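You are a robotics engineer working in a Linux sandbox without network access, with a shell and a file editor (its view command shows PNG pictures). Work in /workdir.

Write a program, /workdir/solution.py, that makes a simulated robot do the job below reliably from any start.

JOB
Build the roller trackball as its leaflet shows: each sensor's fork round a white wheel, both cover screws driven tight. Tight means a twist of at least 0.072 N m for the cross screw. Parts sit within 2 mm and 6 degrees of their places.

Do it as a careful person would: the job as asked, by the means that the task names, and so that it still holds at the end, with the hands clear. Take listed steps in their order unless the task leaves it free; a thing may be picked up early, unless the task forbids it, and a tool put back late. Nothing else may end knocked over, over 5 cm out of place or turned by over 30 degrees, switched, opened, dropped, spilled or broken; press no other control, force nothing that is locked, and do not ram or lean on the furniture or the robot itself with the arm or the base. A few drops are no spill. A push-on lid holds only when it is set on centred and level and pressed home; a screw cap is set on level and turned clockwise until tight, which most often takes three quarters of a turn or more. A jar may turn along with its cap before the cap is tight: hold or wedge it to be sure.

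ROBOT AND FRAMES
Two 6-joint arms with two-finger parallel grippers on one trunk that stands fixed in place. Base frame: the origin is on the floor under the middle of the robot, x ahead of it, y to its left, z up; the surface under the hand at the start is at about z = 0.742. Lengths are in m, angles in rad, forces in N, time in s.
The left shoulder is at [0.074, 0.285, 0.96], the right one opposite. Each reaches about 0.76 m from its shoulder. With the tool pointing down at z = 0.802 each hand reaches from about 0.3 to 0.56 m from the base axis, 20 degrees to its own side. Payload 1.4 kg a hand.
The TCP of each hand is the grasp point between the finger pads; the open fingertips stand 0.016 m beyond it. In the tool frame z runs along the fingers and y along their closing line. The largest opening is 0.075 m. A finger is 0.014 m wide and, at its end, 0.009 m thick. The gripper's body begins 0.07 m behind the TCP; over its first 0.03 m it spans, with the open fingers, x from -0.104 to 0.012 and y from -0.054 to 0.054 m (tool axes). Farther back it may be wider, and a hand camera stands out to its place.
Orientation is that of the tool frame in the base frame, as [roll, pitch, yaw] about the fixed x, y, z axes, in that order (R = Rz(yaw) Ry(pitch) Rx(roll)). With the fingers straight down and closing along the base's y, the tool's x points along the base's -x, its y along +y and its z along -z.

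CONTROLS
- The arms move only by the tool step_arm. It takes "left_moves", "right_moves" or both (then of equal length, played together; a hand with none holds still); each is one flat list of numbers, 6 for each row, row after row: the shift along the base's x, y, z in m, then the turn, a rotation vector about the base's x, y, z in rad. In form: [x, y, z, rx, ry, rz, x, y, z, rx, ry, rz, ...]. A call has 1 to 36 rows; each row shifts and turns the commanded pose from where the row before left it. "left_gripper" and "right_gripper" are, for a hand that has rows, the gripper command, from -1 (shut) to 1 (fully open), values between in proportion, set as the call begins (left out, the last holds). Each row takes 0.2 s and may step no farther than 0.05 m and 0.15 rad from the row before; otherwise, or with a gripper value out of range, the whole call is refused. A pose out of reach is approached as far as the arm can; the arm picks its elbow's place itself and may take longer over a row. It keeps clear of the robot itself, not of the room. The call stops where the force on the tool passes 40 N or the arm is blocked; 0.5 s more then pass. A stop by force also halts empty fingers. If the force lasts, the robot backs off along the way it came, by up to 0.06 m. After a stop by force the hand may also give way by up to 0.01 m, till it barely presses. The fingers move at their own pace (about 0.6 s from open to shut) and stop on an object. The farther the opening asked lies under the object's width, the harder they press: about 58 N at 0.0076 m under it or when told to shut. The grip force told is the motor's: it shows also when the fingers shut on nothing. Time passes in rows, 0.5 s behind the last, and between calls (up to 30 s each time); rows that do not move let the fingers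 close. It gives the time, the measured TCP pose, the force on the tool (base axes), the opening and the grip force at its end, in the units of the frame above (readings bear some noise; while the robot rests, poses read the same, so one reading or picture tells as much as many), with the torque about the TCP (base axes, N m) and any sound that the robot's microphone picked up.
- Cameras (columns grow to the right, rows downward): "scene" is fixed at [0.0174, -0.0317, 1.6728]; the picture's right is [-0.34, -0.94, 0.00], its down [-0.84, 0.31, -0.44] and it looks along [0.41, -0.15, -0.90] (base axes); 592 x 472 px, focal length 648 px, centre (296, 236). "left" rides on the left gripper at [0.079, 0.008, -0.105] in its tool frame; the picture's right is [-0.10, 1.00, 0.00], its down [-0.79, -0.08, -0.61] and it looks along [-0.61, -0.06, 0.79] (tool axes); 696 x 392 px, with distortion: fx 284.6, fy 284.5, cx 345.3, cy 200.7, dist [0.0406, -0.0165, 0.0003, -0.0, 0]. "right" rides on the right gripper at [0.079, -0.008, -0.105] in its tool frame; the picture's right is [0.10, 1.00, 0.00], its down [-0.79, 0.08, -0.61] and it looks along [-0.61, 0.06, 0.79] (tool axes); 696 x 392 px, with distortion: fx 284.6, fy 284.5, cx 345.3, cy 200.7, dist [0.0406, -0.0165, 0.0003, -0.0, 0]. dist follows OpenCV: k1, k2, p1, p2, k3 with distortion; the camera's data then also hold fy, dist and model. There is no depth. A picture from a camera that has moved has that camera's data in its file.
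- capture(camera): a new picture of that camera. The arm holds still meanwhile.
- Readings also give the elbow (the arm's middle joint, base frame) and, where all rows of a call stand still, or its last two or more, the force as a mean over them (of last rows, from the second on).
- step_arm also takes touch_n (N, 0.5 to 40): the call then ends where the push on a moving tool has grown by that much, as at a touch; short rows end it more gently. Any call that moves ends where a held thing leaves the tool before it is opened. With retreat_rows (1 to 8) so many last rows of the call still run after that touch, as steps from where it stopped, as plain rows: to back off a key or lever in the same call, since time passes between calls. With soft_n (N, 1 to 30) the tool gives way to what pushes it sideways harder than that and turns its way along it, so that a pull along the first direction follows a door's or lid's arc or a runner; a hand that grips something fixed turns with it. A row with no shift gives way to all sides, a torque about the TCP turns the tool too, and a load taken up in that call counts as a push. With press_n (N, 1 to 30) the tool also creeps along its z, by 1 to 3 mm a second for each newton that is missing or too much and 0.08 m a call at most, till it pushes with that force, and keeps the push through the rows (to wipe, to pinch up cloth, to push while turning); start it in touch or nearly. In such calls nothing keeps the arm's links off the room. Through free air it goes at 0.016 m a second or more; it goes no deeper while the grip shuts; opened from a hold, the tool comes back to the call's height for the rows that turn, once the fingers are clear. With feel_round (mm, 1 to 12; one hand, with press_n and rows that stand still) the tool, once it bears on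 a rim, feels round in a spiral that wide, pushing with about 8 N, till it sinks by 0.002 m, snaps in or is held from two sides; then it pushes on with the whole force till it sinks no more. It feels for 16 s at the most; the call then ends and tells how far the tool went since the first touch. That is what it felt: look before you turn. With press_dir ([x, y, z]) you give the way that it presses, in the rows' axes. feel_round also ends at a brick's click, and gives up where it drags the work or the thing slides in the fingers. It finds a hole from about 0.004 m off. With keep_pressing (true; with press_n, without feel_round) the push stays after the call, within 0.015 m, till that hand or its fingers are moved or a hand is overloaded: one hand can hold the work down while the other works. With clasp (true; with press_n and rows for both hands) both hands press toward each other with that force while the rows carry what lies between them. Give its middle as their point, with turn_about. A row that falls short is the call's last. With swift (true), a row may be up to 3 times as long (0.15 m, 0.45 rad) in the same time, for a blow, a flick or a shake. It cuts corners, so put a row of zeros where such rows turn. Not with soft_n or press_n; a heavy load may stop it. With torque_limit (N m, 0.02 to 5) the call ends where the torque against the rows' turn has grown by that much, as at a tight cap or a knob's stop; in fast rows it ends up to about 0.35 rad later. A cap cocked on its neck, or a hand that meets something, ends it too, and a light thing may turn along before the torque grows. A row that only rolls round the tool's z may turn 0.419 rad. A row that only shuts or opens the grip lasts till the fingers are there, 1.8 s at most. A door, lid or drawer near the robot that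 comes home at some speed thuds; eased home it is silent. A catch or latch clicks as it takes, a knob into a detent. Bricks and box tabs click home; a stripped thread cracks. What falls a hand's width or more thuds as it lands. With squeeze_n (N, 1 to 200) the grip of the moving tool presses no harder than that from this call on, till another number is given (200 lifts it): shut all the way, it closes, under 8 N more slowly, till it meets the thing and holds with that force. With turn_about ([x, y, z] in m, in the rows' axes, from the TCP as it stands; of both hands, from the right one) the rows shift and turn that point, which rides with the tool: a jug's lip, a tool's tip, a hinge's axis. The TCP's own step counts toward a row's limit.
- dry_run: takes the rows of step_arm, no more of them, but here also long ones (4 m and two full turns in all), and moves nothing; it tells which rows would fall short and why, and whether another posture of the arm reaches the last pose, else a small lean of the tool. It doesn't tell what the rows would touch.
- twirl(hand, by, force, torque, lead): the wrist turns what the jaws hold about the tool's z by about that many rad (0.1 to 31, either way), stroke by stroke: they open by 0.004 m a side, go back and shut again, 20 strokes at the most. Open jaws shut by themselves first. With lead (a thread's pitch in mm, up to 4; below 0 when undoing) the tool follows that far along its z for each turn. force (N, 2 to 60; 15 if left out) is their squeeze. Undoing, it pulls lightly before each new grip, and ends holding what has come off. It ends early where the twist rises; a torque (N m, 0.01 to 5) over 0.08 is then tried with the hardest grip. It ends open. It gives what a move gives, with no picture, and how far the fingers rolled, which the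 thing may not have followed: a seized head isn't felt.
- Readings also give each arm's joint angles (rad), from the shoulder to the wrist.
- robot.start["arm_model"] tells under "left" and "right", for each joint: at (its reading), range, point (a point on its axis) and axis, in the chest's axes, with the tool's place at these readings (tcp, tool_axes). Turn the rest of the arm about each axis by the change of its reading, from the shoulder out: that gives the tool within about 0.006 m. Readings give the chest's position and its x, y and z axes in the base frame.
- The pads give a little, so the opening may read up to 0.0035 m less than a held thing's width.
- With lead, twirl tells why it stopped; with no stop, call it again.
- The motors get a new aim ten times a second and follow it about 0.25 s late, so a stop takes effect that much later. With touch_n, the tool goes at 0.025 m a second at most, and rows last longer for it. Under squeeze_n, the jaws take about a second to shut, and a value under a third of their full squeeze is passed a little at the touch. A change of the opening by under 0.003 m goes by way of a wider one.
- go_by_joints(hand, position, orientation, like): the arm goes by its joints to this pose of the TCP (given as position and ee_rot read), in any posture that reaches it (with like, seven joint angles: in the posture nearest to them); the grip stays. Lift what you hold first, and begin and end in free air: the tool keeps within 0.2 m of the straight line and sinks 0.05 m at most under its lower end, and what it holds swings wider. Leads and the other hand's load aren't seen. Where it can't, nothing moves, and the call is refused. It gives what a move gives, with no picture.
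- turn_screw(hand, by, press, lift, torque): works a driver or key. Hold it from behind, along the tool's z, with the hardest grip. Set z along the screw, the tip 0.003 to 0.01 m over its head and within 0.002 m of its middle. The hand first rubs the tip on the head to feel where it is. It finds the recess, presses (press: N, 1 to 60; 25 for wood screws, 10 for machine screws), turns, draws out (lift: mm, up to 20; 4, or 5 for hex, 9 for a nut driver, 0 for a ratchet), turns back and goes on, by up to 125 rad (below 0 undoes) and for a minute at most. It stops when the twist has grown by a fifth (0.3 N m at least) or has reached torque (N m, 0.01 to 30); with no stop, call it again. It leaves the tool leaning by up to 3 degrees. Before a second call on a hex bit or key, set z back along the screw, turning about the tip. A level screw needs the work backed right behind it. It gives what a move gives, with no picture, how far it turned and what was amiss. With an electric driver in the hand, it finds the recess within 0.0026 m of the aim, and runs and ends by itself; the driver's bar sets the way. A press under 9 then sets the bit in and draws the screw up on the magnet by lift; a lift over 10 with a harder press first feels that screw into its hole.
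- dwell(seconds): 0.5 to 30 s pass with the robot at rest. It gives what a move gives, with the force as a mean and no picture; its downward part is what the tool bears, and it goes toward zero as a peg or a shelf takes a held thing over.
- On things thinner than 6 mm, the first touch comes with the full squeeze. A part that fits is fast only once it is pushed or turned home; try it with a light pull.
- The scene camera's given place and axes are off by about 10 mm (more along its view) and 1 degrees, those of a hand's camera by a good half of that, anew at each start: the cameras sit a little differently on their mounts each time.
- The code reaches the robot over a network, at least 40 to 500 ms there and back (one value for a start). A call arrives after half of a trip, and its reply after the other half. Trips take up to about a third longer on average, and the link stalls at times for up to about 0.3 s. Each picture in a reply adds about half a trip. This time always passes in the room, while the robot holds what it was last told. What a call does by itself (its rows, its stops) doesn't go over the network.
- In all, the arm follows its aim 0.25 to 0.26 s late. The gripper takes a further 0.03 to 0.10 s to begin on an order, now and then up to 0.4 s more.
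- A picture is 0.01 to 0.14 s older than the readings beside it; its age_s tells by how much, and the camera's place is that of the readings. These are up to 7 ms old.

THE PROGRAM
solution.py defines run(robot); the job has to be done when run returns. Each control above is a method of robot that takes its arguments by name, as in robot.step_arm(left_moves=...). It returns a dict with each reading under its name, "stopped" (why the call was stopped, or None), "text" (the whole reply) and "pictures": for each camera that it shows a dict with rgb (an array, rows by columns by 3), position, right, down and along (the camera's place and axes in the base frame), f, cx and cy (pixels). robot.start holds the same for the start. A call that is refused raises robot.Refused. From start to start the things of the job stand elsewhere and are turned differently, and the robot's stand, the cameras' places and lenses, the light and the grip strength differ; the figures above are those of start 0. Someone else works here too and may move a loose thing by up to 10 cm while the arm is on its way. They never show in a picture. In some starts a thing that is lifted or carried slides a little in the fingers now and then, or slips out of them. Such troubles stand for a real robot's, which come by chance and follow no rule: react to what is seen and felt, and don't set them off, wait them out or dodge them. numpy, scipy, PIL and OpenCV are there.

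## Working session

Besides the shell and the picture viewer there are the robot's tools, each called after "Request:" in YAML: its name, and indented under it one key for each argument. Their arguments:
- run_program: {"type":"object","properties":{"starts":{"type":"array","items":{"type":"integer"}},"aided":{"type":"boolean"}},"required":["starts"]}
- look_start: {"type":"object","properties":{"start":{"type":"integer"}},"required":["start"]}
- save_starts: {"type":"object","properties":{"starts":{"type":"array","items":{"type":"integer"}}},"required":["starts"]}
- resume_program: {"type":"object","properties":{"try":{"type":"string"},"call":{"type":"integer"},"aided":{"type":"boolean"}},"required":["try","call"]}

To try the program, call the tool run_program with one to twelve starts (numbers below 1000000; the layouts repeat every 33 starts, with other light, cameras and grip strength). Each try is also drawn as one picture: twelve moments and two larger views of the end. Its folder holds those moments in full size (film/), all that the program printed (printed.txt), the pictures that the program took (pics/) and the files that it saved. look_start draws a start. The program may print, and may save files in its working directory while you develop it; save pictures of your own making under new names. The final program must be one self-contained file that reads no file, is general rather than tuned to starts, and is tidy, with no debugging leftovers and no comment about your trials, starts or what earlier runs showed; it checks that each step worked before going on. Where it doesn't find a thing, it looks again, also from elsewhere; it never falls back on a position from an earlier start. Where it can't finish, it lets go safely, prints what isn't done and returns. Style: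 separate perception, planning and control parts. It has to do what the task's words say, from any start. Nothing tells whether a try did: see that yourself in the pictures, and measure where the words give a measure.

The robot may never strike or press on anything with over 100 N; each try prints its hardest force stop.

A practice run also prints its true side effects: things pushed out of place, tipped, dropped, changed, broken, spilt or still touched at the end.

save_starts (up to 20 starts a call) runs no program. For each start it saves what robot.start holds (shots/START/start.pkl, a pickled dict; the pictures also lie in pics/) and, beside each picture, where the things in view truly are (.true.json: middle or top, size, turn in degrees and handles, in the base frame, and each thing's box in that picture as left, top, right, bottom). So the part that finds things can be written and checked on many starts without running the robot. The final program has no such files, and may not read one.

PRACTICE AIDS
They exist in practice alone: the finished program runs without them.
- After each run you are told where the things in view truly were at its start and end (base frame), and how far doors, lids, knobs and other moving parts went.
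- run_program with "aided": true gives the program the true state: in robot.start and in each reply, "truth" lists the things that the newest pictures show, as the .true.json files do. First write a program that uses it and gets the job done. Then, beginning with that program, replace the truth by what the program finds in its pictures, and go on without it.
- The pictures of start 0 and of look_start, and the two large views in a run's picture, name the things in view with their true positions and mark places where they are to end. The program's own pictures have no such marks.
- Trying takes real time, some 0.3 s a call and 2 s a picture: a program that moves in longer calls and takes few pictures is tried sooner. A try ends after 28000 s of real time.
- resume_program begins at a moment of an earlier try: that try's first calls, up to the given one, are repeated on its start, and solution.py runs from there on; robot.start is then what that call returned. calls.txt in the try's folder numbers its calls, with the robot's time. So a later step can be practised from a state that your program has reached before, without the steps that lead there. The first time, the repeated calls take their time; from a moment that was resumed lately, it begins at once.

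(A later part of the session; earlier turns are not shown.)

```bash
cd /workdir; cat src/j_handle.py
```

```text
def spiral(attempt, spacing):
    """Where to aim, beside the believed place, after some attempts that have missed."""
    return spacing * np.sqrt(attempt) * np.array([np.cos(2.4 * attempt), np.sin(2.4 * attempt), 0])


def is_seated(shape, frame, seat):
    """Whether a shape at a pose fills, near enough, the space that it does in its seat."""
    return cKDTree(apply(seat, shape.points)).query(apply(frame, shape.corners))[0].max() < 2.8 * MM


class Missing(Trouble):
    """A thing is not where it was believed to be."""

    def __init__(self, thing):
        super().__init__(f"the {thing.name} is not where it was expected")
        thing.lose()


class Handler:
    """The skills that the steps of the job are made of: looking, taking, fitting and laying down."""

    OUTLOOKS = dict(right=[(0.25, -0.34, 0.97, 0, -14), (0.33, -0.34, 0.97, 0, 0), (0.41, -0.34, 0.97, 0, 17),
                           (0.41, -0.13, 0.97, 0, 17), (0.33, -0.13, 0.96, 0, 0), (0.25, -0.13, 0.97, 0, -14)],
                    left=[(0.25, 0.12, 0.97, 0, -14), (0.33, 0.12, 0.96, 0, 0), (0.41, 0.12, 0.97, 0, 17)])
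    PARKS = dict(left=tool_down(0.25, 0.42, 0.98, 20), right=tool_down(0.26, -0.34, 0.98))
    MEETING = flat(0.40, 0.07, 60 * DEG, 0.9) @ turn(y=25 * DEG) @ turn(x=-20 * DEG)
    RUN_UPS = dict(left=0.06, right=0.1)
    OFFERED = np.array([4 * MM, 4 * MM, 4 * MM, 1 * DEG, 1.5 * DEG, 1.5 * DEG])
    IN_JAWS = np.array([0.6 * MM, 0.15 * MM, 0.6 * MM, 0.4 * DEG, 0.6 * DEG, 0.4 * DEG])
    SLIPPED = np.array([3 * MM, 0.3 * MM, 3 * MM, 1 * DEG, 5 * DEG, 1 * DEG])
    COCKED = np.array([0.6 * MM, 0.3 * MM, 0.6 * MM, 10 * DEG, 4 * DEG, 0.4 * DEG])
    IN_SEAT = np.array([1.2 * MM, 1.2 * MM, 1.0 * MM, 1.5 * DEG, 1.5 * DEG, 2 * DEG])

    def __init__(self, robot):
        self.robot, self.world = robot, World(robot.start)
        self.things = self.world.things
        self.survey = Survey(self.world)
        self.planner = Planner(self.world, self.survey)
        self.arms = {name: Arm(robot, self.world, name) for name in HANDS}
        self.surveys = 0

    def allowed(self, *moves):
        """Whether the robot, which keeps clear of itself, would let some arms follow their paths one after the other."""
        rows = [(arm, row) for arm, path in moves for row in arm.outline(path, 24 // len(moves))]
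        plan = {arm.name + "_moves": np.concatenate([row * (mover is arm) for mover, row in rows]).tolist() for arm, _ in moves}
        return "fall short" not in self.robot.dry_run(**plan)["text"]

    def travel(self, arm, goal, opening=None, drop=0.0):
        """Takes a hand to a pose by a clear way, provided that it could drop by some height from there."""
        joints = arm.chain.solve(goal)
        descent = list(arm.chain.solve(np.array([shift(z=-share * drop) @ goal for share in (0.5, 1)]))) if drop else []
        for stations in self.planner.ways(arm.hand, joints):
            path = arm.course(stations)
            if self.allowed((arm, path + descent)):
                return arm.follow(path, opening=None if arm.held() else opening)
        self.planner.barred.append((arm.hand, joints))
        raise Barred(f"no clear way for the {arm.name} hand")

    def regain(self, arm):
        """After a trouble: notes whether the hand has lost its load, and brings it into free air."""
        thing = arm.held()
        if thing and arm.hand.opening < 0.55 * thing.grip.width:
            thing.lose()
        if arm.adrift or arm.hand.where()[2, 3] < TABLE + 0.07:
            arm.follow(arm.course([self.planner.lifted(arm.hand, arm.hand.joints(), 0.05)]))
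        if arm.adrift:
            arm.resync()

    def park(self, arm):
        if np.linalg.norm(gap_between(arm.hand.where(), self.PARKS[arm.name])[:3]) > 0.04:
            self.travel(arm, self.PARKS[arm.name], 0.075)

    def use(self, hand):
        """The arm of a hand, once the other arm is out of its way."""
        self.park(self.arms[self.world.other(hand).name])
        return self.arms[hand.name]

    def look_around(self):
        """Surveys the table with both hand cameras, from other places each time."""
        views, (aside, swivel) = [], [(0, 0), (0.04, 20), (0.02, -20)][self.surveys % 3]
        self.surveys += 1
        for name, outlooks in self.OUTLOOKS.items():
            arm = self.use(self.world.hands[name])
            for x, y, z, yaw, pitch in outlooks:
                goal = arm.chain.tool_at(arm.hand.true_of(arm.chain.solve(tool_down(x, y + aside, z, yaw + swivel, pitch))))
                with contextlib.suppress(Barred):
                    self.travel(arm, goal, 0.075)
                    views.append(arm.view())
        self.survey.take_in(views)

    def look(self, arm, wanted=None):
        """Takes a picture and learns from the large things that it shows, and last from a wanted thing on the table."""
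        view = arm.view()
        self.world.age(view)
        for thing in self.survey.landmarks():
            if thing is not wanted and not thing.lost and view.shows(apply(thing.where(), thing.shape.points)).mean() > 0.45:
                self.world.observe(view, thing, least=0.53)
        if wanted:
            self.world.observe(view, wanted, least=0.4, plenty=200)
        return view

    def vantages(self, place, skipped=0):
        """Brings an empty hand to one good pose after another for a close look at a place, and gives its arm each time."""
        for hand, tool in itertools.islice(self.planner.vantages(place), skipped, 8):
            if not self.arms[hand.name].held():
                try:
                    self.travel(self.use(hand), tool, 0.075)
                except Barred:
                    continue
                yield self.arms[hand.name]

    def examine(self, thing, place, hints=()):
        """Looks at a place from up to three sides, until it is clear whether a lost part lies there, and how."""
        views = []
        for arm in self.vantages(place, max(self.surveys - 1, 0) % 2):
            views.append(self.look(arm))
            if not self.survey.recognise(views[-2:], thing, place, hints) or len(views) > 2:
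                break
            place = place if thing.lost else apply(thing.where(), thing.shape.corners).mean(0)
        if thing.shape is COVER and not thing.lost:
            self.survey.find_holes(thing, views)

    def locate(self, arm, thing, insist=True):
        """Looks at a thing that lies on the table or on another thing; a glinting screw is placed by what bears it."""
        view = self.look(arm, thing.root())
        if thing.root() not in view.seen and insist:
            raise Missing(thing.root())
        if thing.shape is SENSOR and thing.carrier is None and insist:
            scores = [likeness(view, view.tints, SENSOR, inverse(view.camera()) @ thing.where() @ turn(z=yaw * DEG), 5)[0] for yaw in (0, 90, 180, 270)]
            if scores[0] < max(0.35, max(scores) - 0.12):
                raise Missing(thing)
        if thing.carrier and thing.shape is not SCREW and not self.world.inspect(view, thing, self.IN_SEAT) and insist:
            raise Missing(thing)

    def check_held(self, view, thing, fresh=False):
        """Measures how a thing sits in the jaws, and returns whether it shows; once that is known, only a clear slip counts."""
        pivot, believed = inverse(thing.frame) @ spot(0, 0, 11), inverse(view.camera()) @ thing.where()
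        firm, loose = (adjoint(pivot) @ np.diag(spread ** 2) @ adjoint(pivot).T
                       for spread in (self.IN_JAWS, self.COCKED if thing.shape is SCREW else self.SLIPPED))
        if thing.shape is SCREW:
            fit = max((self.world.match(view, thing, loose, believed @ pivot @ turn(x=sideways * DEG, y=forward * DEG) @ inverse(pivot))
                       for sideways in (0, -6, 6, -12, 12, -18, 18) for forward in (0, -10, 10)), key=lambda fit: fit.count)
        else:
            near, far = self.world.match(view, thing, firm), self.world.match(view, thing, loose)
            fit = far if far.count > 1.35 * near.count and far.share > 0.5 else near
        fit = fit if fit.share > 0.3 else Fit(believed)
        step = step_of(inverse(believed) @ fit.frame)
        if fresh or step @ fit.information @ step > 80:
            # A single camera tells poorly how far away a small thing is.
            depth = np.r_[unit(inverse(fit.frame)[:3, 3]) * 2 * MM, 0, 0, 0]
            thing.correct(step)
            self.world.enrol(thing, np.linalg.inv(np.linalg.inv(loose) + fit.information / 4) + np.outer(depth, depth))
        return fit.share > 0

    def take(self, hand, thing, grip, lift=Planner.HOVER):
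        """Picks a thing up, and checks that it is in the hand."""
        if thing.carrier is hand:
            return
        arm, carrier = self.use(hand), thing.carrier
        if carrier is None:
            self.world.loosen(thing, [1 * MM, 1 * MM, 0, 0, 0, 0.5 * DEG])
        self.travel(arm, shift(z=Planner.HOVER) @ thing.where() @ grip.frame, grip.opening, Planner.HOVER + 3 * MM)
        self.locate(arm, thing)
        arm.slide(shift(z=14 * MM) @ thing.where() @ grip.frame, thing.where() @ grip.frame)
        self.locate(arm, thing, insist=False)
        arrived = arm.trim(thing.where() @ grip.frame, np.array([0, 0, 11 * MM]), 20 * MM, 0.35 * MM if thing.shape is SCREW else 0.6 * MM)
        if not (arrived and arm.grasp(grip)):
            self.planner.barred += [] if arrived else [(hand, hand.joints())]
            arm.rise(Planner.HOVER)
            grip.cost += 2
            raise Missing(thing)
        if carrier:
            self.world.loosen(thing.root(), [1 * MM, 1 * MM, 0, 0, 0, 0.5 * DEG])
        start = hand.where()
        thing.hold(hand, grip, thing.where())
        self.world.enrol(thing, self.IN_JAWS)
        arm.slide(shift(z=8 * MM) @ start, shift(z=lift) @ start)
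        if thing.shape is not SCREW and not grip.play and not self.check_held(arm.view(), thing, fresh=True):
            arm.slide(shift(z=6 * MM) @ start, start, pace=3 * MM)
            self.release(arm, thing, carrier)
            grip.cost += 4
            raise Trouble(f"the {thing.name} did not sit in the hand as expected")

    def release(self, arm, thing, carrier):
        """Opens the jaws and lifts the hand off a thing."""
        arm.set_jaws(thing.grip.opening)
        if carrier is None:
            thing.frame, thing.carrier = levelled(thing.where(), resting_of(thing)), None
            self.world.set_down(thing, 2 * MM)
        else:
            thing.hand_over(carrier)
        arm.slide(shift(z=14 * MM) @ arm.hand.where(), shift(z=Planner.HOVER) @ arm.hand.where())

    def lay_down(self, thing, place, lift=Planner.HOVER):
        """Sets a held thing down on the table, and looks where it has come to lie."""
        arm = self.use(thing.carrier)
        self.travel(arm, shift(z=lift) @ place @ inverse(thing.frame), drop=lift + 3 * MM)
        view = self.look(arm)
        if not thing.grip.play:
            self.check_held(view, thing)
        goal = place @ inverse(thing.frame)
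        arm.slide(shift(z=4 * MM) @ goal)
        arm.slide(shift(z=-1 * MM) @ goal, pace=1.5 * MM, push=1.0)
        self.release(arm, thing, None)
        if thing.grip.play and thing.shape in RESTINGS:
            self.examine(thing, apply(thing.where(), thing.shape.corners).mean(0))
        if thing.lost:
            raise Missing(thing)
        self.locate(arm, thing, insist=not thing.grip.play)

    def watchers(self, arm, tip, drop):
        """An arm that holds a thing over the housing, and the other arm if that can be brought to watch from the side."""
        helper = self.arms[self.world.other(arm.hand).name]
        descent = arm.line([shift(z=-drop - 0.01) @ arm.hand.where()], 0.02)
        for tool in itertools.islice(self.planner.side_views(arm.held(), tip, drop), 8):
            for stations in self.planner.ways(helper.hand, helper.chain.solve(tool))[:2]:
                path = helper.course(stations)
                if self.allowed((helper, path), (arm, descent)):
                    helper.follow(path, opening=0.075)
                    return [arm, helper]
        return [arm]

    def watch_housing(self, arms):
        """Pictures of the housing from some arms; one of them has to show it."""
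        housing = self.things["housing"]
        views = [self.look(arm, housing) for arm in arms]
        if not any(housing in view.seen for view in views):
            raise Missing(housing)
        return views

    def align(self, arms, fresh):
        """Measures where the thing that the first of some arms holds is over the housing."""
        thing, (own, *others) = arms[0].held(), self.watch_housing(arms)
        if fresh or thing.shape is not SCREW:
            self.check_held(own, thing, fresh)
        for view in others:
            self.world.cross_check(view, thing)

    def check_seats(self, arms, parts):
        """Looks whether some parts sit in their seats; one that does not seem to is taken as lost."""
        views = self.watch_housing(arms)
        for part in parts:
            looks = [(self.world.match(view, part, self.IN_SEAT / 2), self.world.match(view, part, self.IN_SEAT * 3), view) for view in views]
            near, far, view = max(looks, key=lambda look: look[1].count)
            seen, seated = apply(far.frame, part.shape.corners), apply(inverse(view.camera()) @ part.where(), part.shape.corners)
            aside = np.linalg.norm(np.cross(seen - seated, unit(seated)), axis=1).max()
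            if far.count > 1.35 * near.count and far.share > 0.5 and aside > 2.5 * MM:
                part.frame = inverse(part.carrier.where()) @ view.camera() @ far.frame
                raise Missing(part)
            if max(look[0].share for look in looks) < 0.33 and part.shape is not SCREW:
                raise Missing(part)

    def pass_over(self, thing, grip):
        """Hands a thing from one hand to the other in the air."""
        giver = self.use(thing.carrier)
        taker = self.arms[self.world.other(giver.hand).name]
        self.travel(giver, self.MEETING @ inverse(thing.frame))
        self.check_held(giver.view(), thing)
        offered = Thing(thing.name, thing.shape, thing.where())
        self.world.enrol(offered, self.OFFERED)

        def approach(distance):
            return offered.where() @ grip.frame @ shift(z=-distance)

        self.travel(taker, approach(self.RUN_UPS[taker.name]), grip.opening)
        for distance in (0.45 * self.RUN_UPS[taker.name], 0, None):
            view = taker.view()
            self.world.age(view)
            if not self.world.observe(view, offered, least=0.35) and distance is not None:
                taker.slide(approach(self.RUN_UPS[taker.name]))
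                raise Trouble(f"the {taker.name} hand does not see the {thing.name} where it is offered")
            if distance is not None:
                taker.slide(approach(distance + 8 * MM), approach(distance))
        taker.trim(approach(0), np.zeros(3), 60 * MM, 1 * MM)
        if not taker.grasp(grip):
            taker.slide(approach(self.RUN_UPS[taker.name]))
            raise Trouble(f"the jaws did not close on the {thing.name} as expected")
        giver.set_jaws(thing.grip.opening)
        thing.hold(taker.hand, grip, offered.where())
        giver.slide(giver.hand.where() @ shift(z=-self.RUN_UPS[giver.name]))
        self.park(giver)
        self.check_held(taker.view(), thing, fresh=True)


class Fitting:
    """Lowers a held part into its seat in the housing."""

    # For each kind of part: the heights over its seat at which it meets the rim and from which it comes.
    ENTRIES = {ENCODER: (3.2, 30), IDLER: (3.2, 30), SENSOR: (10.4, 35), BALL: (1.5, 45), COVER: (3.2, 55), SCREW: (10.8, 40)}

    def __init__(self, handler, part, seat):
        self.handler, self.part, self.seat, self.housing = handler, part, seat, handler.things["housing"]
        self.arm = handler.use(part.carrier)
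        self.rim, self.hover = np.array(self.ENTRIES[part.shape]) * MM

    def goal(self, height, aside=(0, 0, 0)):
        """The tool's pose with the part at a height over its seat, and aside of it in the seat's axes."""
        return shift(z=height) @ self.housing.where() @ self.seat @ pose(aside) @ inverse(self.part.frame)

    def tip(self):
        return apply(self.part.frame, [0, 0, self.part.shape.corners[:, 2].min()])

    def height(self):
        return (inverse(self.housing.where() @ self.seat) @ self.part.where())[2, 3]

    def run(self):
        handler, arm, part = self.handler, self.arm, self.part
        handler.travel(arm, self.goal(self.hover), drop=self.hover + 8 * MM - part.grip.short)
        arms = handler.watchers(arm, self.tip(), self.hover)
        for attempt in range(7):
            if self.enter(arms, spiral(attempt, 0.55 * MM)) and (part.grip.short or self.push_home()):
                handler.release(arm, part, self.housing)
                part.frame = part.seat = self.seat
                return handler.check_seats(arms, [part])
            arm.rise(self.hover - self.height())
        raise Trouble(f"the {part.name} does not go into its seat")

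    def enter(self, arms, aside):
        """Brings the part down past the rim of its seat; returns whether it went in."""
        arm, rim, depth = self.arm, self.rim, min(self.rim - self.part.grip.short + 0.5 * MM, 4.5 * MM)
        size = np.ptp(self.part.shape.corners, axis=0)[:2].max() / 2
        aside = aside + [0, -0.4 * MM * (self.part.shape is SENSOR), 0]
        self.handler.align(arms, fresh=True)
        arm.slide(self.goal(rim + 8 * MM), arm.poised(self.goal(rim, aside), 3.5 * MM))
        self.handler.align(arms, fresh=False)
        arm.trim(self.goal(rim, aside), self.tip(), size, 0.35 * MM, landing=True)
        arm.land(self.goal(rim, aside), self.tip(), depth, push=1.0 if depth > rim else 0.0)
        self.handler.world.loosen(self.housing, [0.7 * MM, 0.7 * MM, 0, 0, 0, 0.5 * DEG])
        return self.height() < max(rim - 0.45 * depth, 2.3 * MM)

    def push_home(self):
        """Presses the part down; a sensor leans on the back of its socket, to get past the low wall at the front."""
        arm = self.arm
        for lean in (2.5 * MM, 3.5 * MM, 4.5 * MM) if self.part.shape is SENSOR else (0,):
            if lean:
                arm.slide(self.goal(6.5 * MM + lean / 3, (0, lean, 0)), pace=2 * MM)
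            back = lean / 2 * (self.housing.where() @ self.seat)[:3, 1]
            arm.slide(pose(back - (self.height() + 1 * MM) * UP) @ arm.hand.where(), pace=2 * MM, push=4.0)
            if self.height() < max(0.25 * self.rim, 2 * MM):
                return True
        return False


class Screwing:
    """Drives one screw with the held screwdriver, half a turn at a stroke, until the wrist's roll lags behind its command."""

    RECESS, PITCH, PRESS = 2.8 * MM, 0.8 * MM, 7.0
    FREE_LAG, TIGHT_LAG = 0.024, 0.016
    SEATED = 48.1 * MM

    def __init__(self, handler, screw):
        self.handler, self.screw, self.driver = handler, screw, handler.things["screwdriver"]
        self.arm = handler.use(self.driver.carrier)
        self.misses, self.engaged, self.lags, self.stalls = 0, True, [], 0

    def tip(self):
        return apply(self.driver.frame, DRIVER_TIP)

    def offset(self):
        """Where the tip is, from the bottom of the screw's recess."""
        return apply(self.driver.where(), DRIVER_TIP) - self.screw.where()[:3, 3] + self.RECESS * UP

    def goal(self, height):
        """The tool's pose at the start of a stroke, with the tip at a height over the screw's head."""
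        place = self.screw.where()[:3, 3] + spiral(self.misses, 0.9 * MM) + height * UP
        return self.handler.planner.driving(self.arm.hand, self.tip(), place)

    def run(self):
        for _ in range(6):
            self.aim()
            tight = self.drive()
            self.arm.rise(0.02)
            if tight:
                return
        raise Trouble(f"the {self.screw.name} does not come tight")

    def aim(self):
        """Brings the tip over the screw's head, with both hand cameras."""
        arm, handler, self.misses = self.arm, self.handler, 0
        handler.travel(arm, self.goal(0.02), drop=0.035)
        arms = handler.watchers(arm, self.tip(), 0.02)
        handler.align(arms, fresh=True)
        arm.slide(arm.poised(self.goal(0), 4 * MM))
        handler.align(arms, fresh=False)
        handler.use(arm.hand)

    def drive(self):
        """Makes strokes for as long as the aim holds; returns whether the screw came tight."""
        for _ in range(24):
            self.arm.trim(self.goal(-0.5 * MM), self.tip(), 0.02, 0.6 * MM, landing=True)
            if self.stroke():
                return True
            self.go_back()
            held = self.driver.frame
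            self.handler.check_held(self.arm.view(), self.driver)
            if self.misses > 4 or np.linalg.norm(self.tip() - apply(held, DRIVER_TIP)) > 1 * MM:
                break
        return False

    def stroke(self):
        """Sets the bit in and turns it; returns whether the screw came tight."""
        arm, screw = self.arm, self.screw
        arm.send(arm.lead(arm.dip(self.goal(-self.RECESS - 0.5 * MM), self.tip()))[0])
        commands = arm.half_turn(self.tip(), self.PRESS, self.PITCH)
        arm.send(commands[:3])
        start, done, lag = self.offset(), 3, 0.0
        usual, early = max(np.median(self.lags[:24] or 0), self.FREE_LAG), screw.frame[2, 3] > self.SEATED + 2 * MM

        def on_head():
            offset = self.offset()
            return offset[2] > -2.2 * MM and np.linalg.norm(start[:2]) < 3.5 * MM and np.linalg.norm((offset - start)[:2]) < 8 * MM

        while done < len(commands) and lag < usual + self.TIGHT_LAG and on_head():
            rows = commands[done:done + (1 if lag > usual + self.TIGHT_LAG / 3 else 4 if early else 2)]
            arm.send([*rows, rows[-1]])
            done, lag = done + len(rows), rows[-1][5] - arm.hand.read[5]
            if len(rows) > 1 and early:
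                self.lags.append(lag)
        depth, self.engaged = self.offset()[2], on_head() and self.offset()[2] < 1.2 * MM
        if on_head():
            sunk = (depth - self.RECESS * (not self.engaged) - self.PITCH / 2) / 2
            screw.frame = shift(z=max(sunk, self.SEATED - 1.5 * MM - screw.frame[2, 3])) @ screw.frame
        self.misses += not self.engaged
        self.stalls = self.stalls + 1 if self.engaged and lag >= usual + self.TIGHT_LAG else 0
        arm.follow([arm.hand.joints()])
        return self.stalls > 2 * early

    def go_back(self):
        """Draws the bit out and turns it back."""
        arm = self.arm
        if self.engaged:
            arm.follow(arm.dip(self.goal(4 * MM), self.tip()))
        else:
            arm.rise(self.RECESS + 6 * MM - self.offset()[2])
        angle = arm.chain.solve(self.goal(0))[5] - arm.hand.joints()[5]
        path = list(arm.orbit(self.tip(), np.linspace(0, angle, int(abs(angle) / 0.14) + 2)))
        if not self.engaged:
            path += arm.line([arm.poised(self.goal(0), 4 * MM)], 6 * MM, arm.chain.tool_at(path[-1]))
        arm.follow(path)
```

```bash
cd /workdir; cat src/k_job.py src/i_arm.py
```

```text
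class Job(Handler):
    """The steps of the leaflet."""

    SEATS = {ENCODER: ENCODER_SEATS, IDLER: [IDLER_SEAT], SENSOR: SENSOR_SEATS, BALL: [BALL_SEAT], COVER: [COVER_SEAT],
             SCREW: SCREW_SEATS}
    # How the small parts show from high up: class of colour, height over the table, and least and greatest area (square mm).
    BLOBS = {BALL: (RED, 0.03, (1100, 3200)), SENSOR: (GREEN, 0.022, (50, 800)), IDLER: (OTHER, 0.01, (100, 600)),
             ENCODER: (DARK, 0.01, (150, 1200)), SCREW: (DARK, 0.005, (40, 350))}
    HOUSING_LIFT = 0.02

    def __init__(self, robot):
        super().__init__(robot)
        for name, shape in (("housing", HOUSING), ("cover", COVER), ("rest", LOADED_REST), ("screwdriver", DRIVER),
                            ("ball", BALL), ("sensor 1", SENSOR), ("sensor 2", SENSOR)):
            self.things[name] = Thing(name, shape)
        self.driver_place = self.driver_grip = None

    def steps(self):
        return [("find the parts", self.find_parts),
                ("place the housing", self.place_housing),
                ("fit the encoder rollers", lambda: self.fit_all(ENCODER)),
                ("fit the idler roller", lambda: self.fit_all(ENCODER, IDLER)),
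                ("fit the sensors", self.fit_sensors),
                ("set the ball in", lambda: self.fit_all(BALL)),
                ("put the cover on", self.close),
                ("put the screws in", lambda: self.fit_all(SCREW)),
                ("drive the screws tight", self.drive_screws),
                ("put the screwdriver back", self.return_driver),
                ("take the hands clear", self.withdraw)]

    def attempt(self, name, step):
        """Runs a step, again after each trouble; returns whether it was done."""
        self.planner.barred.clear()
        for count in range(10):
            try:
                if count:
                    self.recover(count > 2)
                step()
                return True
            except Trouble as trouble:
                print(f"{name}: {trouble}")
        return False

    def recover(self, apart):
        """Brings the hands into free air, or well apart, and finds again what is no longer where it was."""
        for arm in 2 * list(self.arms.values()):
            self.regain(arm)
        for arm in 2 * list(self.arms.values()) * apart:
            with contextlib.suppress(Barred):
                self.park(arm)
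        self.find_parts()

    def give_up(self):
        """Sets down what the hands hold, and takes them clear."""
        for arm, _ in itertools.product(self.arms.values(), range(3)):
            with contextlib.suppress(Trouble):
                self.regain(arm)
                if arm.held():
                    self.put_away(arm.held())
                self.park(arm)

    def of_kind(self, shape):
        return [thing for thing in self.things.values() if thing.shape is shape]

    def lost(self):
        return [thing for thing in self.things.values() if thing.lost]

    def find_parts(self):
        """Finds the things whose places are not known: first where they were last, then all over the table."""
        for thing in self.lost():
            if thing.shape in RESTINGS and thing.frame[2, 3] > 0:
                self.find_again(thing)
        if not self.lost():
            return
        self.look_around()
        for rest in self.of_kind(LOADED_REST) if not self.things["rest"].lost else ():
            rest.shape = REST
            for name, shape, frame in zip(("encoder roller 1", "encoder roller 2", "idler roller", "screw 1", "screw 2"),
                                          (ENCODER, ENCODER, IDLER, SCREW, SCREW), ROLLER_RESTS + SCREW_RESTS):
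                self.things[name] = Thing(name, shape, frame, rest)
        if not any(thing.lost for thing in self.survey.landmarks()):
            self.survey.chart()
            for thing in self.lost():
                self.find_small(thing)
            self.survey.chart()
        if self.lost():
            raise Trouble("cannot find the " + " and the ".join(thing.name for thing in self.lost()))

    def find_again(self, part):
        """Looks for a part round its last place; it may turn out to be in its seat after all."""
        housing, seat = self.things["housing"], part.seat
        hints = [part.where()] + ([] if seat is None else [housing.where() @ seat])
        self.examine(part, np.r_[part.where()[:2, 3], TABLE + 0.02], hints)
        if part.lost:
            return
        part.seat = None
        if seat is not None and is_seated(part.shape, inverse(housing.where()) @ part.where(), seat):
            part.carrier, part.frame, part.seat, part.confirmed = housing, seat, seat, True

    def find_small(self, part):
        """Takes a close look at the blobs of a part's colour, those near its last place first, until it is found."""
        places = [place for place in self.survey.blobs(*self.BLOBS[part.shape]) if all(
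            np.linalg.norm((known.where()[:3, 3] - place)[:2]) > 15 * MM for known in self.world.present() if known.shape not in LARGE)]
        if part.frame[2, 3] > 0:
            places.sort(key=lambda place: np.linalg.norm((part.where()[:3, 3] - place)[:2]) > 0.13)
        for place in places[:6]:
            self.examine(part, place)
            if not part.lost:
                part.seat = None
                return

    def place_housing(self):
        """Turns and shifts the housing, where that brings its seats within easier reach."""
        housing = self.things["housing"]
        groups = [(self.of_kind(shape), self.SEATS[shape]) for shape in (ENCODER, IDLER, SENSOR)]
        for _ in range(6):
            poses, costs, obstacles = self.planner.stations(housing, groups)
            best = costs.argmin()
            if obstacles[best] and costs[best] + 5 < costs[0] and housing.carrier is None:
                part = obstacles[best][0]
                self.regrip(part, poses[best] @ self.SEATS[part.shape], [Thing("station", HOUSING, poses[best])])
                continue
            cost, hand, grip, index = self.planner.transfer(housing, poses, costs + [np.inf if things else 0 for things in obstacles])
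            if cost + 5 > costs[0] and housing.carrier is None:
                return
            self.take(self.feasible((cost, hand), housing)[1], housing, grip, self.HOUSING_LIFT)
            self.lay_down(housing, poses[index], self.HOUSING_LIFT)
            if costs[index] < costs[best] + 5:
                return

    def fit_all(self, *shapes):
        for shape in shapes:
            while any(part.seat is None for part in self.of_kind(shape)):
                self.fit_one_of(shape)

    def fit_one_of(self, shape):
        """Brings one of the loose parts of a kind to one of the empty seats."""
        housing, kind = self.things["housing"], self.of_kind(shape)
        parts = [part for part in kind if part.seat is None]
        seats = [seat for seat in self.SEATS[shape] if not any(
            part.seat is not None and np.allclose(part.seat[:3, 3], seat[:3, 3]) for part in kind)]
        turns = np.array(symmetries_of(shape))

        def plan(part, seat):
            return self.planner.transfer(part, housing.where() @ seat @ turns, lift=Fitting.ENTRIES[shape][1] * MM)

        costs = np.array([[min(plan(part, seat)[0], 30) for seat in seats] for part in parts])
        order = min(itertools.permutations(range(len(seats))), key=lambda order: costs[range(len(parts)), order].sum())
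        first = min(range(len(parts)), key=lambda k: (not isinstance(parts[k].carrier, Hand), costs[k, order[k]]))
        part, seat = parts[first], seats[order[first]]
        for limit in (9 if shape is SENSOR else 50, 50) if shape is not BALL and not isinstance(part.carrier, Thing) else ():
            if plan(part, seat)[0] > limit:
                self.regrip(part, housing.where() @ seat @ turns)
        _, hand, grip, _ = self.feasible(plan(part, seat), part)
        self.take(hand, part, grip)
        Fitting(self, part, seat @ turns[self.feasible(plan(part, seat), part)[3]]).run()

    def fit_sensors(self):
        """Fits the sensors, and looks over all that the ball and the cover will hide."""
        self.fit_all(ENCODER, IDLER, SENSOR)
        housing = self.things["housing"]
        for arm in itertools.islice(self.vantages(apply(housing.where(), 0.04 * UP)), 1):
            self.check_seats([arm], [part for part in self.things.values() if part.carrier is housing and not part.confirmed])

    def close(self):
        """Puts the cover on; from then on the housing and all that is in it count as one thing."""
        self.fit_all(COVER)
        housing = self.things["housing"]
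        for part in [part for part in self.things.values() if part.carrier is housing]:
            del self.things[part.name]
        housing.shape = CLOSED

    def drive_screws(self):
        """The left hand picks the screwdriver up, and the right hand takes it over from behind and turns it."""
        driver = self.things["screwdriver"]
        if self.driver_place is None:
            self.driver_place = driver.where()

        def plan():
            return self.planner.transfer(driver, [self.MEETING], lift=0, hands=["left"])

        if driver.carrier is None or driver.grip.play:
            if not np.isfinite(plan()[0]):
                self.return_driver()
            _, hand, self.driver_grip, _ = self.feasible(plan(), driver)
            self.take(hand, driver, self.driver_grip)
        if driver.carrier.name == "left":
            self.pass_over(driver, DRIVING_GRIP)
        for screw in self.of_kind(SCREW):
            if not screw.tight:
                Screwing(self, screw).run()
                screw.tight = True

    def return_driver(self):
        driver = self.things["screwdriver"]
        if driver.carrier is None:
            astray = gap_between(driver.where(), self.driver_place)
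            if np.linalg.norm(astray[:3]) < 0.015 and np.linalg.norm(astray[3:]) < 10 * DEG:
                return
            _, hand, grip, _ = self.feasible(self.planner.transfer(driver, [self.driver_place], exact=False), driver)
            self.take(hand, driver, grip)
        elif np.allclose(driver.grip.frame, DRIVING_GRIP.frame):
            self.pass_over(driver, self.driver_grip)
        self.lay_down(driver, self.driver_place)

    def withdraw(self):
        for arm in self.arms.values():
            self.park(arm)

    @staticmethod
    def feasible(plan, thing):
        if not np.isfinite(plan[0]):
            raise Trouble(f"there is no room or reach to move the {thing.name}")
        return plan

    def regrip(self, part, seats, reserved=()):
        """Sets a part down where it can be taken by a grip that suits one of some seats."""
        poses, onward = self.planner.relay(part, seats, reserved)
        _, hand, grip, index = self.feasible(self.planner.transfer(part, poses, onward, exact=False), part)
        self.take(hand, part, grip)
        self.lay_down(part, poses[index])

    def put_away(self, thing):
        """Sets a held thing down on bare table, the way up that it hangs."""
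        lying = pose(np.zeros(3), thing.where()[:3, :3])
        lying = shift(z=-apply(lying, thing.shape.corners)[:, 2].min()) @ lying
        poses = self.planner.free_poses(thing, self.planner.neighbours(thing), lying)
        index = self.feasible(self.planner.transfer(thing, poses, exact=False), thing)[3]
        arm = self.use(thing.carrier)
        self.travel(arm, shift(z=Planner.HOVER) @ poses[index] @ inverse(thing.frame))
        arm.slide(poses[index] @ inverse(thing.frame), pace=3 * MM)
        self.release(arm, thing, None)


def run(robot):
    job = Job(robot)
    steps = job.steps()
    for index, (name, step) in enumerate(steps):
        if not job.attempt(name, step):
            job.give_up()
            print("Not done: " + "; ".join(name for name, _ in steps[index:]) + ".")
            return
    print("The trackball is built.")
# ======================================================================================
# Control
# ======================================================================================

def eased(count):
    """Shares of a way, from just after its start to its end, that begin and end gently."""
    return (1 - np.cos(np.pi * np.arange(1, count + 1) / count)) / 2


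class Arm:
    """Moves one soft arm: it leads each joint by its friction, and learns that friction as it goes."""

    STIFFNESS = np.array([80, 80, 80, 10, 10, 10])
    BANDS = np.array([9.5, 26.5, 16.5, 15.5, 14, 13.8]) * 1e-3
    CENTRES = np.array([0, -4, -2.5, -2, 0, 0]) * 1e-3
    SCATTER = np.array([2.0, 3.0, 3.5, 3.0, 2.0, 2.0]) * 1e-3
    WEIGHTS = {HOUSING: 6.9, COVER: 1.5, DRIVER: 1.0}

    def __init__(self, robot, world, name):
        self.robot, self.world, self.name = robot, world, name
        self.hand, self.chain = world.hands[name], world.hands[name].chain
        self.command = self.chain.tool_at(self.hand.read)
        self.adrift = False
        self.friction = np.c_[self.CENTRES, self.BANDS]
        self.friction_spread = np.array([np.diag([3e-3, 0.2 * band]) ** 2 for band in self.BANDS])

    def call(self, control, **arguments):
        """Runs one of the robot's controls and takes in its readings."""
        try:
            reply = getattr(self.robot, control)(**arguments)
        except self.robot.Refused as refusal:
            raise Trouble(str(refusal)) from None
        for hand in self.world.hands.values():
            hand.note(reply)
        return reply

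    def held(self):
        return next((thing for thing in self.world.things.values() if thing.carrier is self.hand), None)

    def let_drift(self):
        """Notes that the robot has moved the commanded pose by itself."""
        self.command, self.adrift = self.chain.tool_at(self.hand.read), True

    def send(self, commands, **options):
        """Commands a row of joint readings, as steps of the tool; the robot takes these to four decimals."""
        rows = []
        for goal in self.chain.tool_at(np.clip(commands, *self.chain.limits.T)):
            gap = gap_between(self.command, goal)
            for left in range(int(max(np.linalg.norm(gap[:3]) / 0.049, np.linalg.norm(gap[3:]) / 0.147)) + 1, 0, -1):
                rows.append((gap_between(self.command, goal) / left).round(4))
                self.command = moved_by(self.command, rows[-1])
        for first in range(0, len(rows), 36):
            reply = self.call("step_arm", **{self.name + "_moves": np.concatenate(rows[first:first + 36]).tolist()}, **options)
            reason = reply["stopped"] or next((f"{key}: {reply[key]}" for key in reply if "out of reach" in key), None)
            if reason:
                self.let_drift()
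                raise Trouble(reason)

    def lead(self, path):
        """For a path of true joint angles: the commands, and at its end the readings, ways of moving and slack command."""
        at, reads = self.hand.read, self.hand.read_of(np.array(path))
        ways, commands = np.zeros(6), []
        for read, load, (centre, band) in zip(reads, self.bearing(reads), self.friction.T + self.loaded(reads)):
            moving = np.abs(read - at) > 4e-4
            ways, at = np.where(moving, np.sign(read - at), ways), np.where(moving, read, at)
            commands.append(at + centre + load + ways * band)
        return commands, at, ways, at + centre

    def pressing(self, force, joints, point=np.zeros(3)):
        """The lead that makes a point of the tool press down with a force, at one set of joint angles or many."""
        tools, points, axes = self.chain.forward(joints)
        return -force * np.cross(axes, apply(tools, point[None]) - points)[..., 2] / self.STIFFNESS

    def follow(self, path, push=0.0, opening=None):
        """Takes the joints along a path of true angles, pushes down at its end, and leaves them slack."""
        commands, at, ways, slack = self.lead(path)
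        load = self.bearing(at)
        if push:
            commands += [commands[-1] + share * (self.pressing(push, at) - load) for share in (0.5, 1)]
        self.send(commands + [commands[-1]] * 2 + [slack if push else slack + load], **self.jaws(opening))
        if not push and not self.adrift:
            self.learn(ways, at - self.hand.read)

    def bearing(self, reads):
        """The lead that each joint needs to bear the weight of the held thing."""
        thing = self.held()
        return self.pressing(-self.WEIGHTS.get(thing.shape, 0), reads, thing.frame[:3, 3]) if thing else np.zeros_like(reads)

    def loaded(self, reads):
        """How the arm's weight shifts and widens the friction of the shoulder and the elbow."""
        tools, points, axes = self.chain.forward(reads)
        masses = np.stack([points[:, 2], points[:, 3], tools[:, :3] @ [-0.03, 0, -0.1, 1]], 1)
        loads = np.zeros((len(reads), 1, 6))
        for joint, usual in ((1, 0.8), (2, 0.4)):
            loads[:, 0, joint] = np.abs(np.cross(axes[:, joint, None], masses - points[:, joint, None])[..., 2] @ [1, 0.8, 1]) - usual
        return loads * [[-6e-3], [26e-3]]

    def learn(self, ways, lags):
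        for joint in np.flatnonzero(ways):
            slope = np.array([1, ways[joint]])
            spread = self.friction_spread[joint] + np.diag([1.0e-3, 0.5e-3]) ** 2
            gain = spread @ slope / (slope @ spread @ slope + self.SCATTER[joint] ** 2)
            self.friction[joint] += gain * np.clip(lags[joint], -8e-3, 8e-3)
            self.friction_spread[joint] = spread - np.outer(gain, slope @ spread)
        usual, leeway = np.c_[self.CENTRES, self.BANDS], np.c_[2 * self.SCATTER, 0.4 * self.BANDS]
        self.friction = np.clip(self.friction, usual - leeway, usual + leeway)

    def jaws(self, opening):
        return {} if opening is None else {self.name + "_gripper": float(np.clip(opening / 0.0375 - 1, -1, 1))}

    def set_jaws(self, opening, **options):
        self.send([self.chain.solve(self.command)] * 2, **self.jaws(opening), **options)

    def grasp(self, grip):
        """Shuts the jaws; they open again unless they meet the width of the grip."""
        self.set_jaws(0, squeeze_n=200)
        if -4.5 * MM < self.hand.opening - grip.width < 2 * MM + grip.play:
            return True
        self.set_jaws(grip.opening)
        return False

    def course(self, stations):
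        """A path by the joints through some stations."""
        stations = np.array([self.hand.joints(), *stations])
        places = self.chain.tool_at(stations)[:, :3, 3]
        rows = np.maximum(np.linalg.norm(np.diff(places, axis=0), axis=1) / 0.026,
                          np.abs(np.diff(stations, axis=0)).max(1) / 0.085) + 0.1
        marks = np.r_[0, np.cumsum(rows)]
        shares = eased(int(marks[-1]) + 3) * marks[-1]
        return list(np.array([np.interp(shares, marks, column) for column in stations.T]).T)

    def outline(self, path, count):
        """A few long rows that stand for a path in a dry run."""
        commands = np.clip(self.lead(path)[0], *self.chain.limits.T)
        tools = [self.command, *self.chain.tool_at(commands[np.unique(np.linspace(0, len(path) - 1, count).astype(int))])]
        return [gap_between(start, end) for start, end in zip(tools, tools[1:])]

    def line(self, goals, pace, start=None):
        """Joint angles along straight lines through some poses of the tool."""
        poses = [self.hand.where() if start is None else start]
        for goal in goals:
            gap = gap_between(poses[-1], goal)
            count = int(max(np.linalg.norm(gap[:3]) / pace, np.linalg.norm(gap[3:]) / (8 * pace))) + 2
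            poses += [moved_by(poses[-1], gap * share) for share in eased(count)]
        path = self.chain.solve(np.array(poses[1:]))
        if self.chain.leeway(self.hand.read_of(path)).min() < -0.02:
            raise Barred(f"the {self.name} hand cannot reach that far")
        return list(path)

    def slide(self, *goals, pace=6 * MM, push=0.0):
        self.follow(self.line(goals, pace), push)

    def rise(self, height, pace=6 * MM):
        self.slide(shift(z=height) @ self.hand.where(), pace=pace)

    def resync(self):
        """Makes the commanded pose known again; the hand has to be in free air."""
        tool = self.chain.tool_at(self.hand.read)
        self.call("go_by_joints", hand=self.name, position=tool[:3, 3].tolist(),
                  orientation=Rotation.from_matrix(tool[:3, :3]).as_euler("xyz").tolist())
        self.command, self.adrift = tool, False
        self.set_jaws(None)

    def misfit(self, goal, point, size):
        """The weighted error at a point of the tool, and how each joint changes it."""
        tool, weights = self.hand.where(), np.array([1, 1, 1, 0.6 * size, 0.6 * size, size])
        slopes = adjoint(pose(-tool[:3, :3] @ point)) @ self.chain.jacobian(self.hand.joints())
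        return weights * gap_between(tool @ pose(point), goal @ pose(point)), weights[:, None] * slopes

    def trim(self, goal, point, size, tolerance, landing=False):
        """Works off a small error with as few joints as will do, and returns whether nothing blocks the tool.

        For a landing, the shoulder is left to finish it.
        """
        for patience in np.linspace(1, 2.4, 10):
            error, slopes = self.misfit(goal, point, size)
            if landing:
                along = np.outer(unit(slopes[:, 1]), unit(slopes[:, 1]))
                error, slopes = error - along @ error, slopes - 0.75 * along @ slopes
            if np.linalg.norm(error) < tolerance * patience or (patience > 1.4 and np.linalg.norm(error) > 3.5 * MM):
                break
            steps = [np.linalg.lstsq(slopes * used, error, rcond=1e-3)[0]
                     for used in itertools.product((0, 1), (0,) if landing else (0, 1), *[(0, 1)] * 4) if any(used)]
            scatter = (0.6 * self.SCATTER * np.linalg.norm(slopes, axis=0)) ** 2
            step = min(steps, key=lambda step: np.sum((error - slopes @ step) ** 2) + scatter @ (np.abs(step) > 1e-9)
                       + (8 * MM) ** 2 * step @ step)
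            self.follow([self.hand.joints() + step])
        return np.linalg.norm(error) < 3.5 * MM

    def poised(self, goal, height):
        """The pose from which the shoulder alone brings the tool down by a height to a goal."""
        joints = self.chain.solve(goal)
        joints[1] += height / self.chain.jacobian(joints)[2, 1]
        return self.chain.tool_at(joints)

    def dip(self, goal, point):
        """Joint angles by which the shoulder alone takes a point of the tool to its height at a goal."""
        error, slopes = self.misfit(goal, point, 0)
        return [self.hand.joints() + np.eye(6)[1] * share * error[2] / slopes[2, 1] for share in (*eased(5), 1)]

    def land(self, goal, point, depth, push):
        """Lowers the tool by the shoulder alone to the height of a goal, then straight on by a depth."""
        path = self.dip(goal, point)
        rim = self.chain.tool_at(path[-1])
        self.follow(path + self.line([shift(z=-depth) @ rim], 1.5 * MM, rim), push)

    def orbit(self, point, angles, pitch=0.0):
        """Joint angles that turn the tool about the line from its wrist to a point, and lower it as along a thread."""
        start, axis = self.hand.where() @ pose(point), unit(point - self.chain.wrist)
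        return self.chain.solve(np.array([shift(z=-pitch * angle / (2 * np.pi)) @ start @ turn(*angle * axis) @ pose(-point)
                                          for angle in angles]))

    def half_turn(self, point, force, pitch):
        """The commands that press a point of the tool down (three rows), then take the tool half a turn round it."""
        path = self.orbit(point, np.r_[0, 0, np.linspace(0, np.pi, 25)], pitch) + [0, 1e-3, 0, 0, 0, 0]
        return self.lead(path)[0] + self.pressing(force, path, point) * np.r_[0.5, np.ones(len(path) - 1)][:, None]

    def view(self):
        return View(self.hand, Picture(self.robot.capture(camera=self.name)["pictures"][self.name], self.hand.gain))
```

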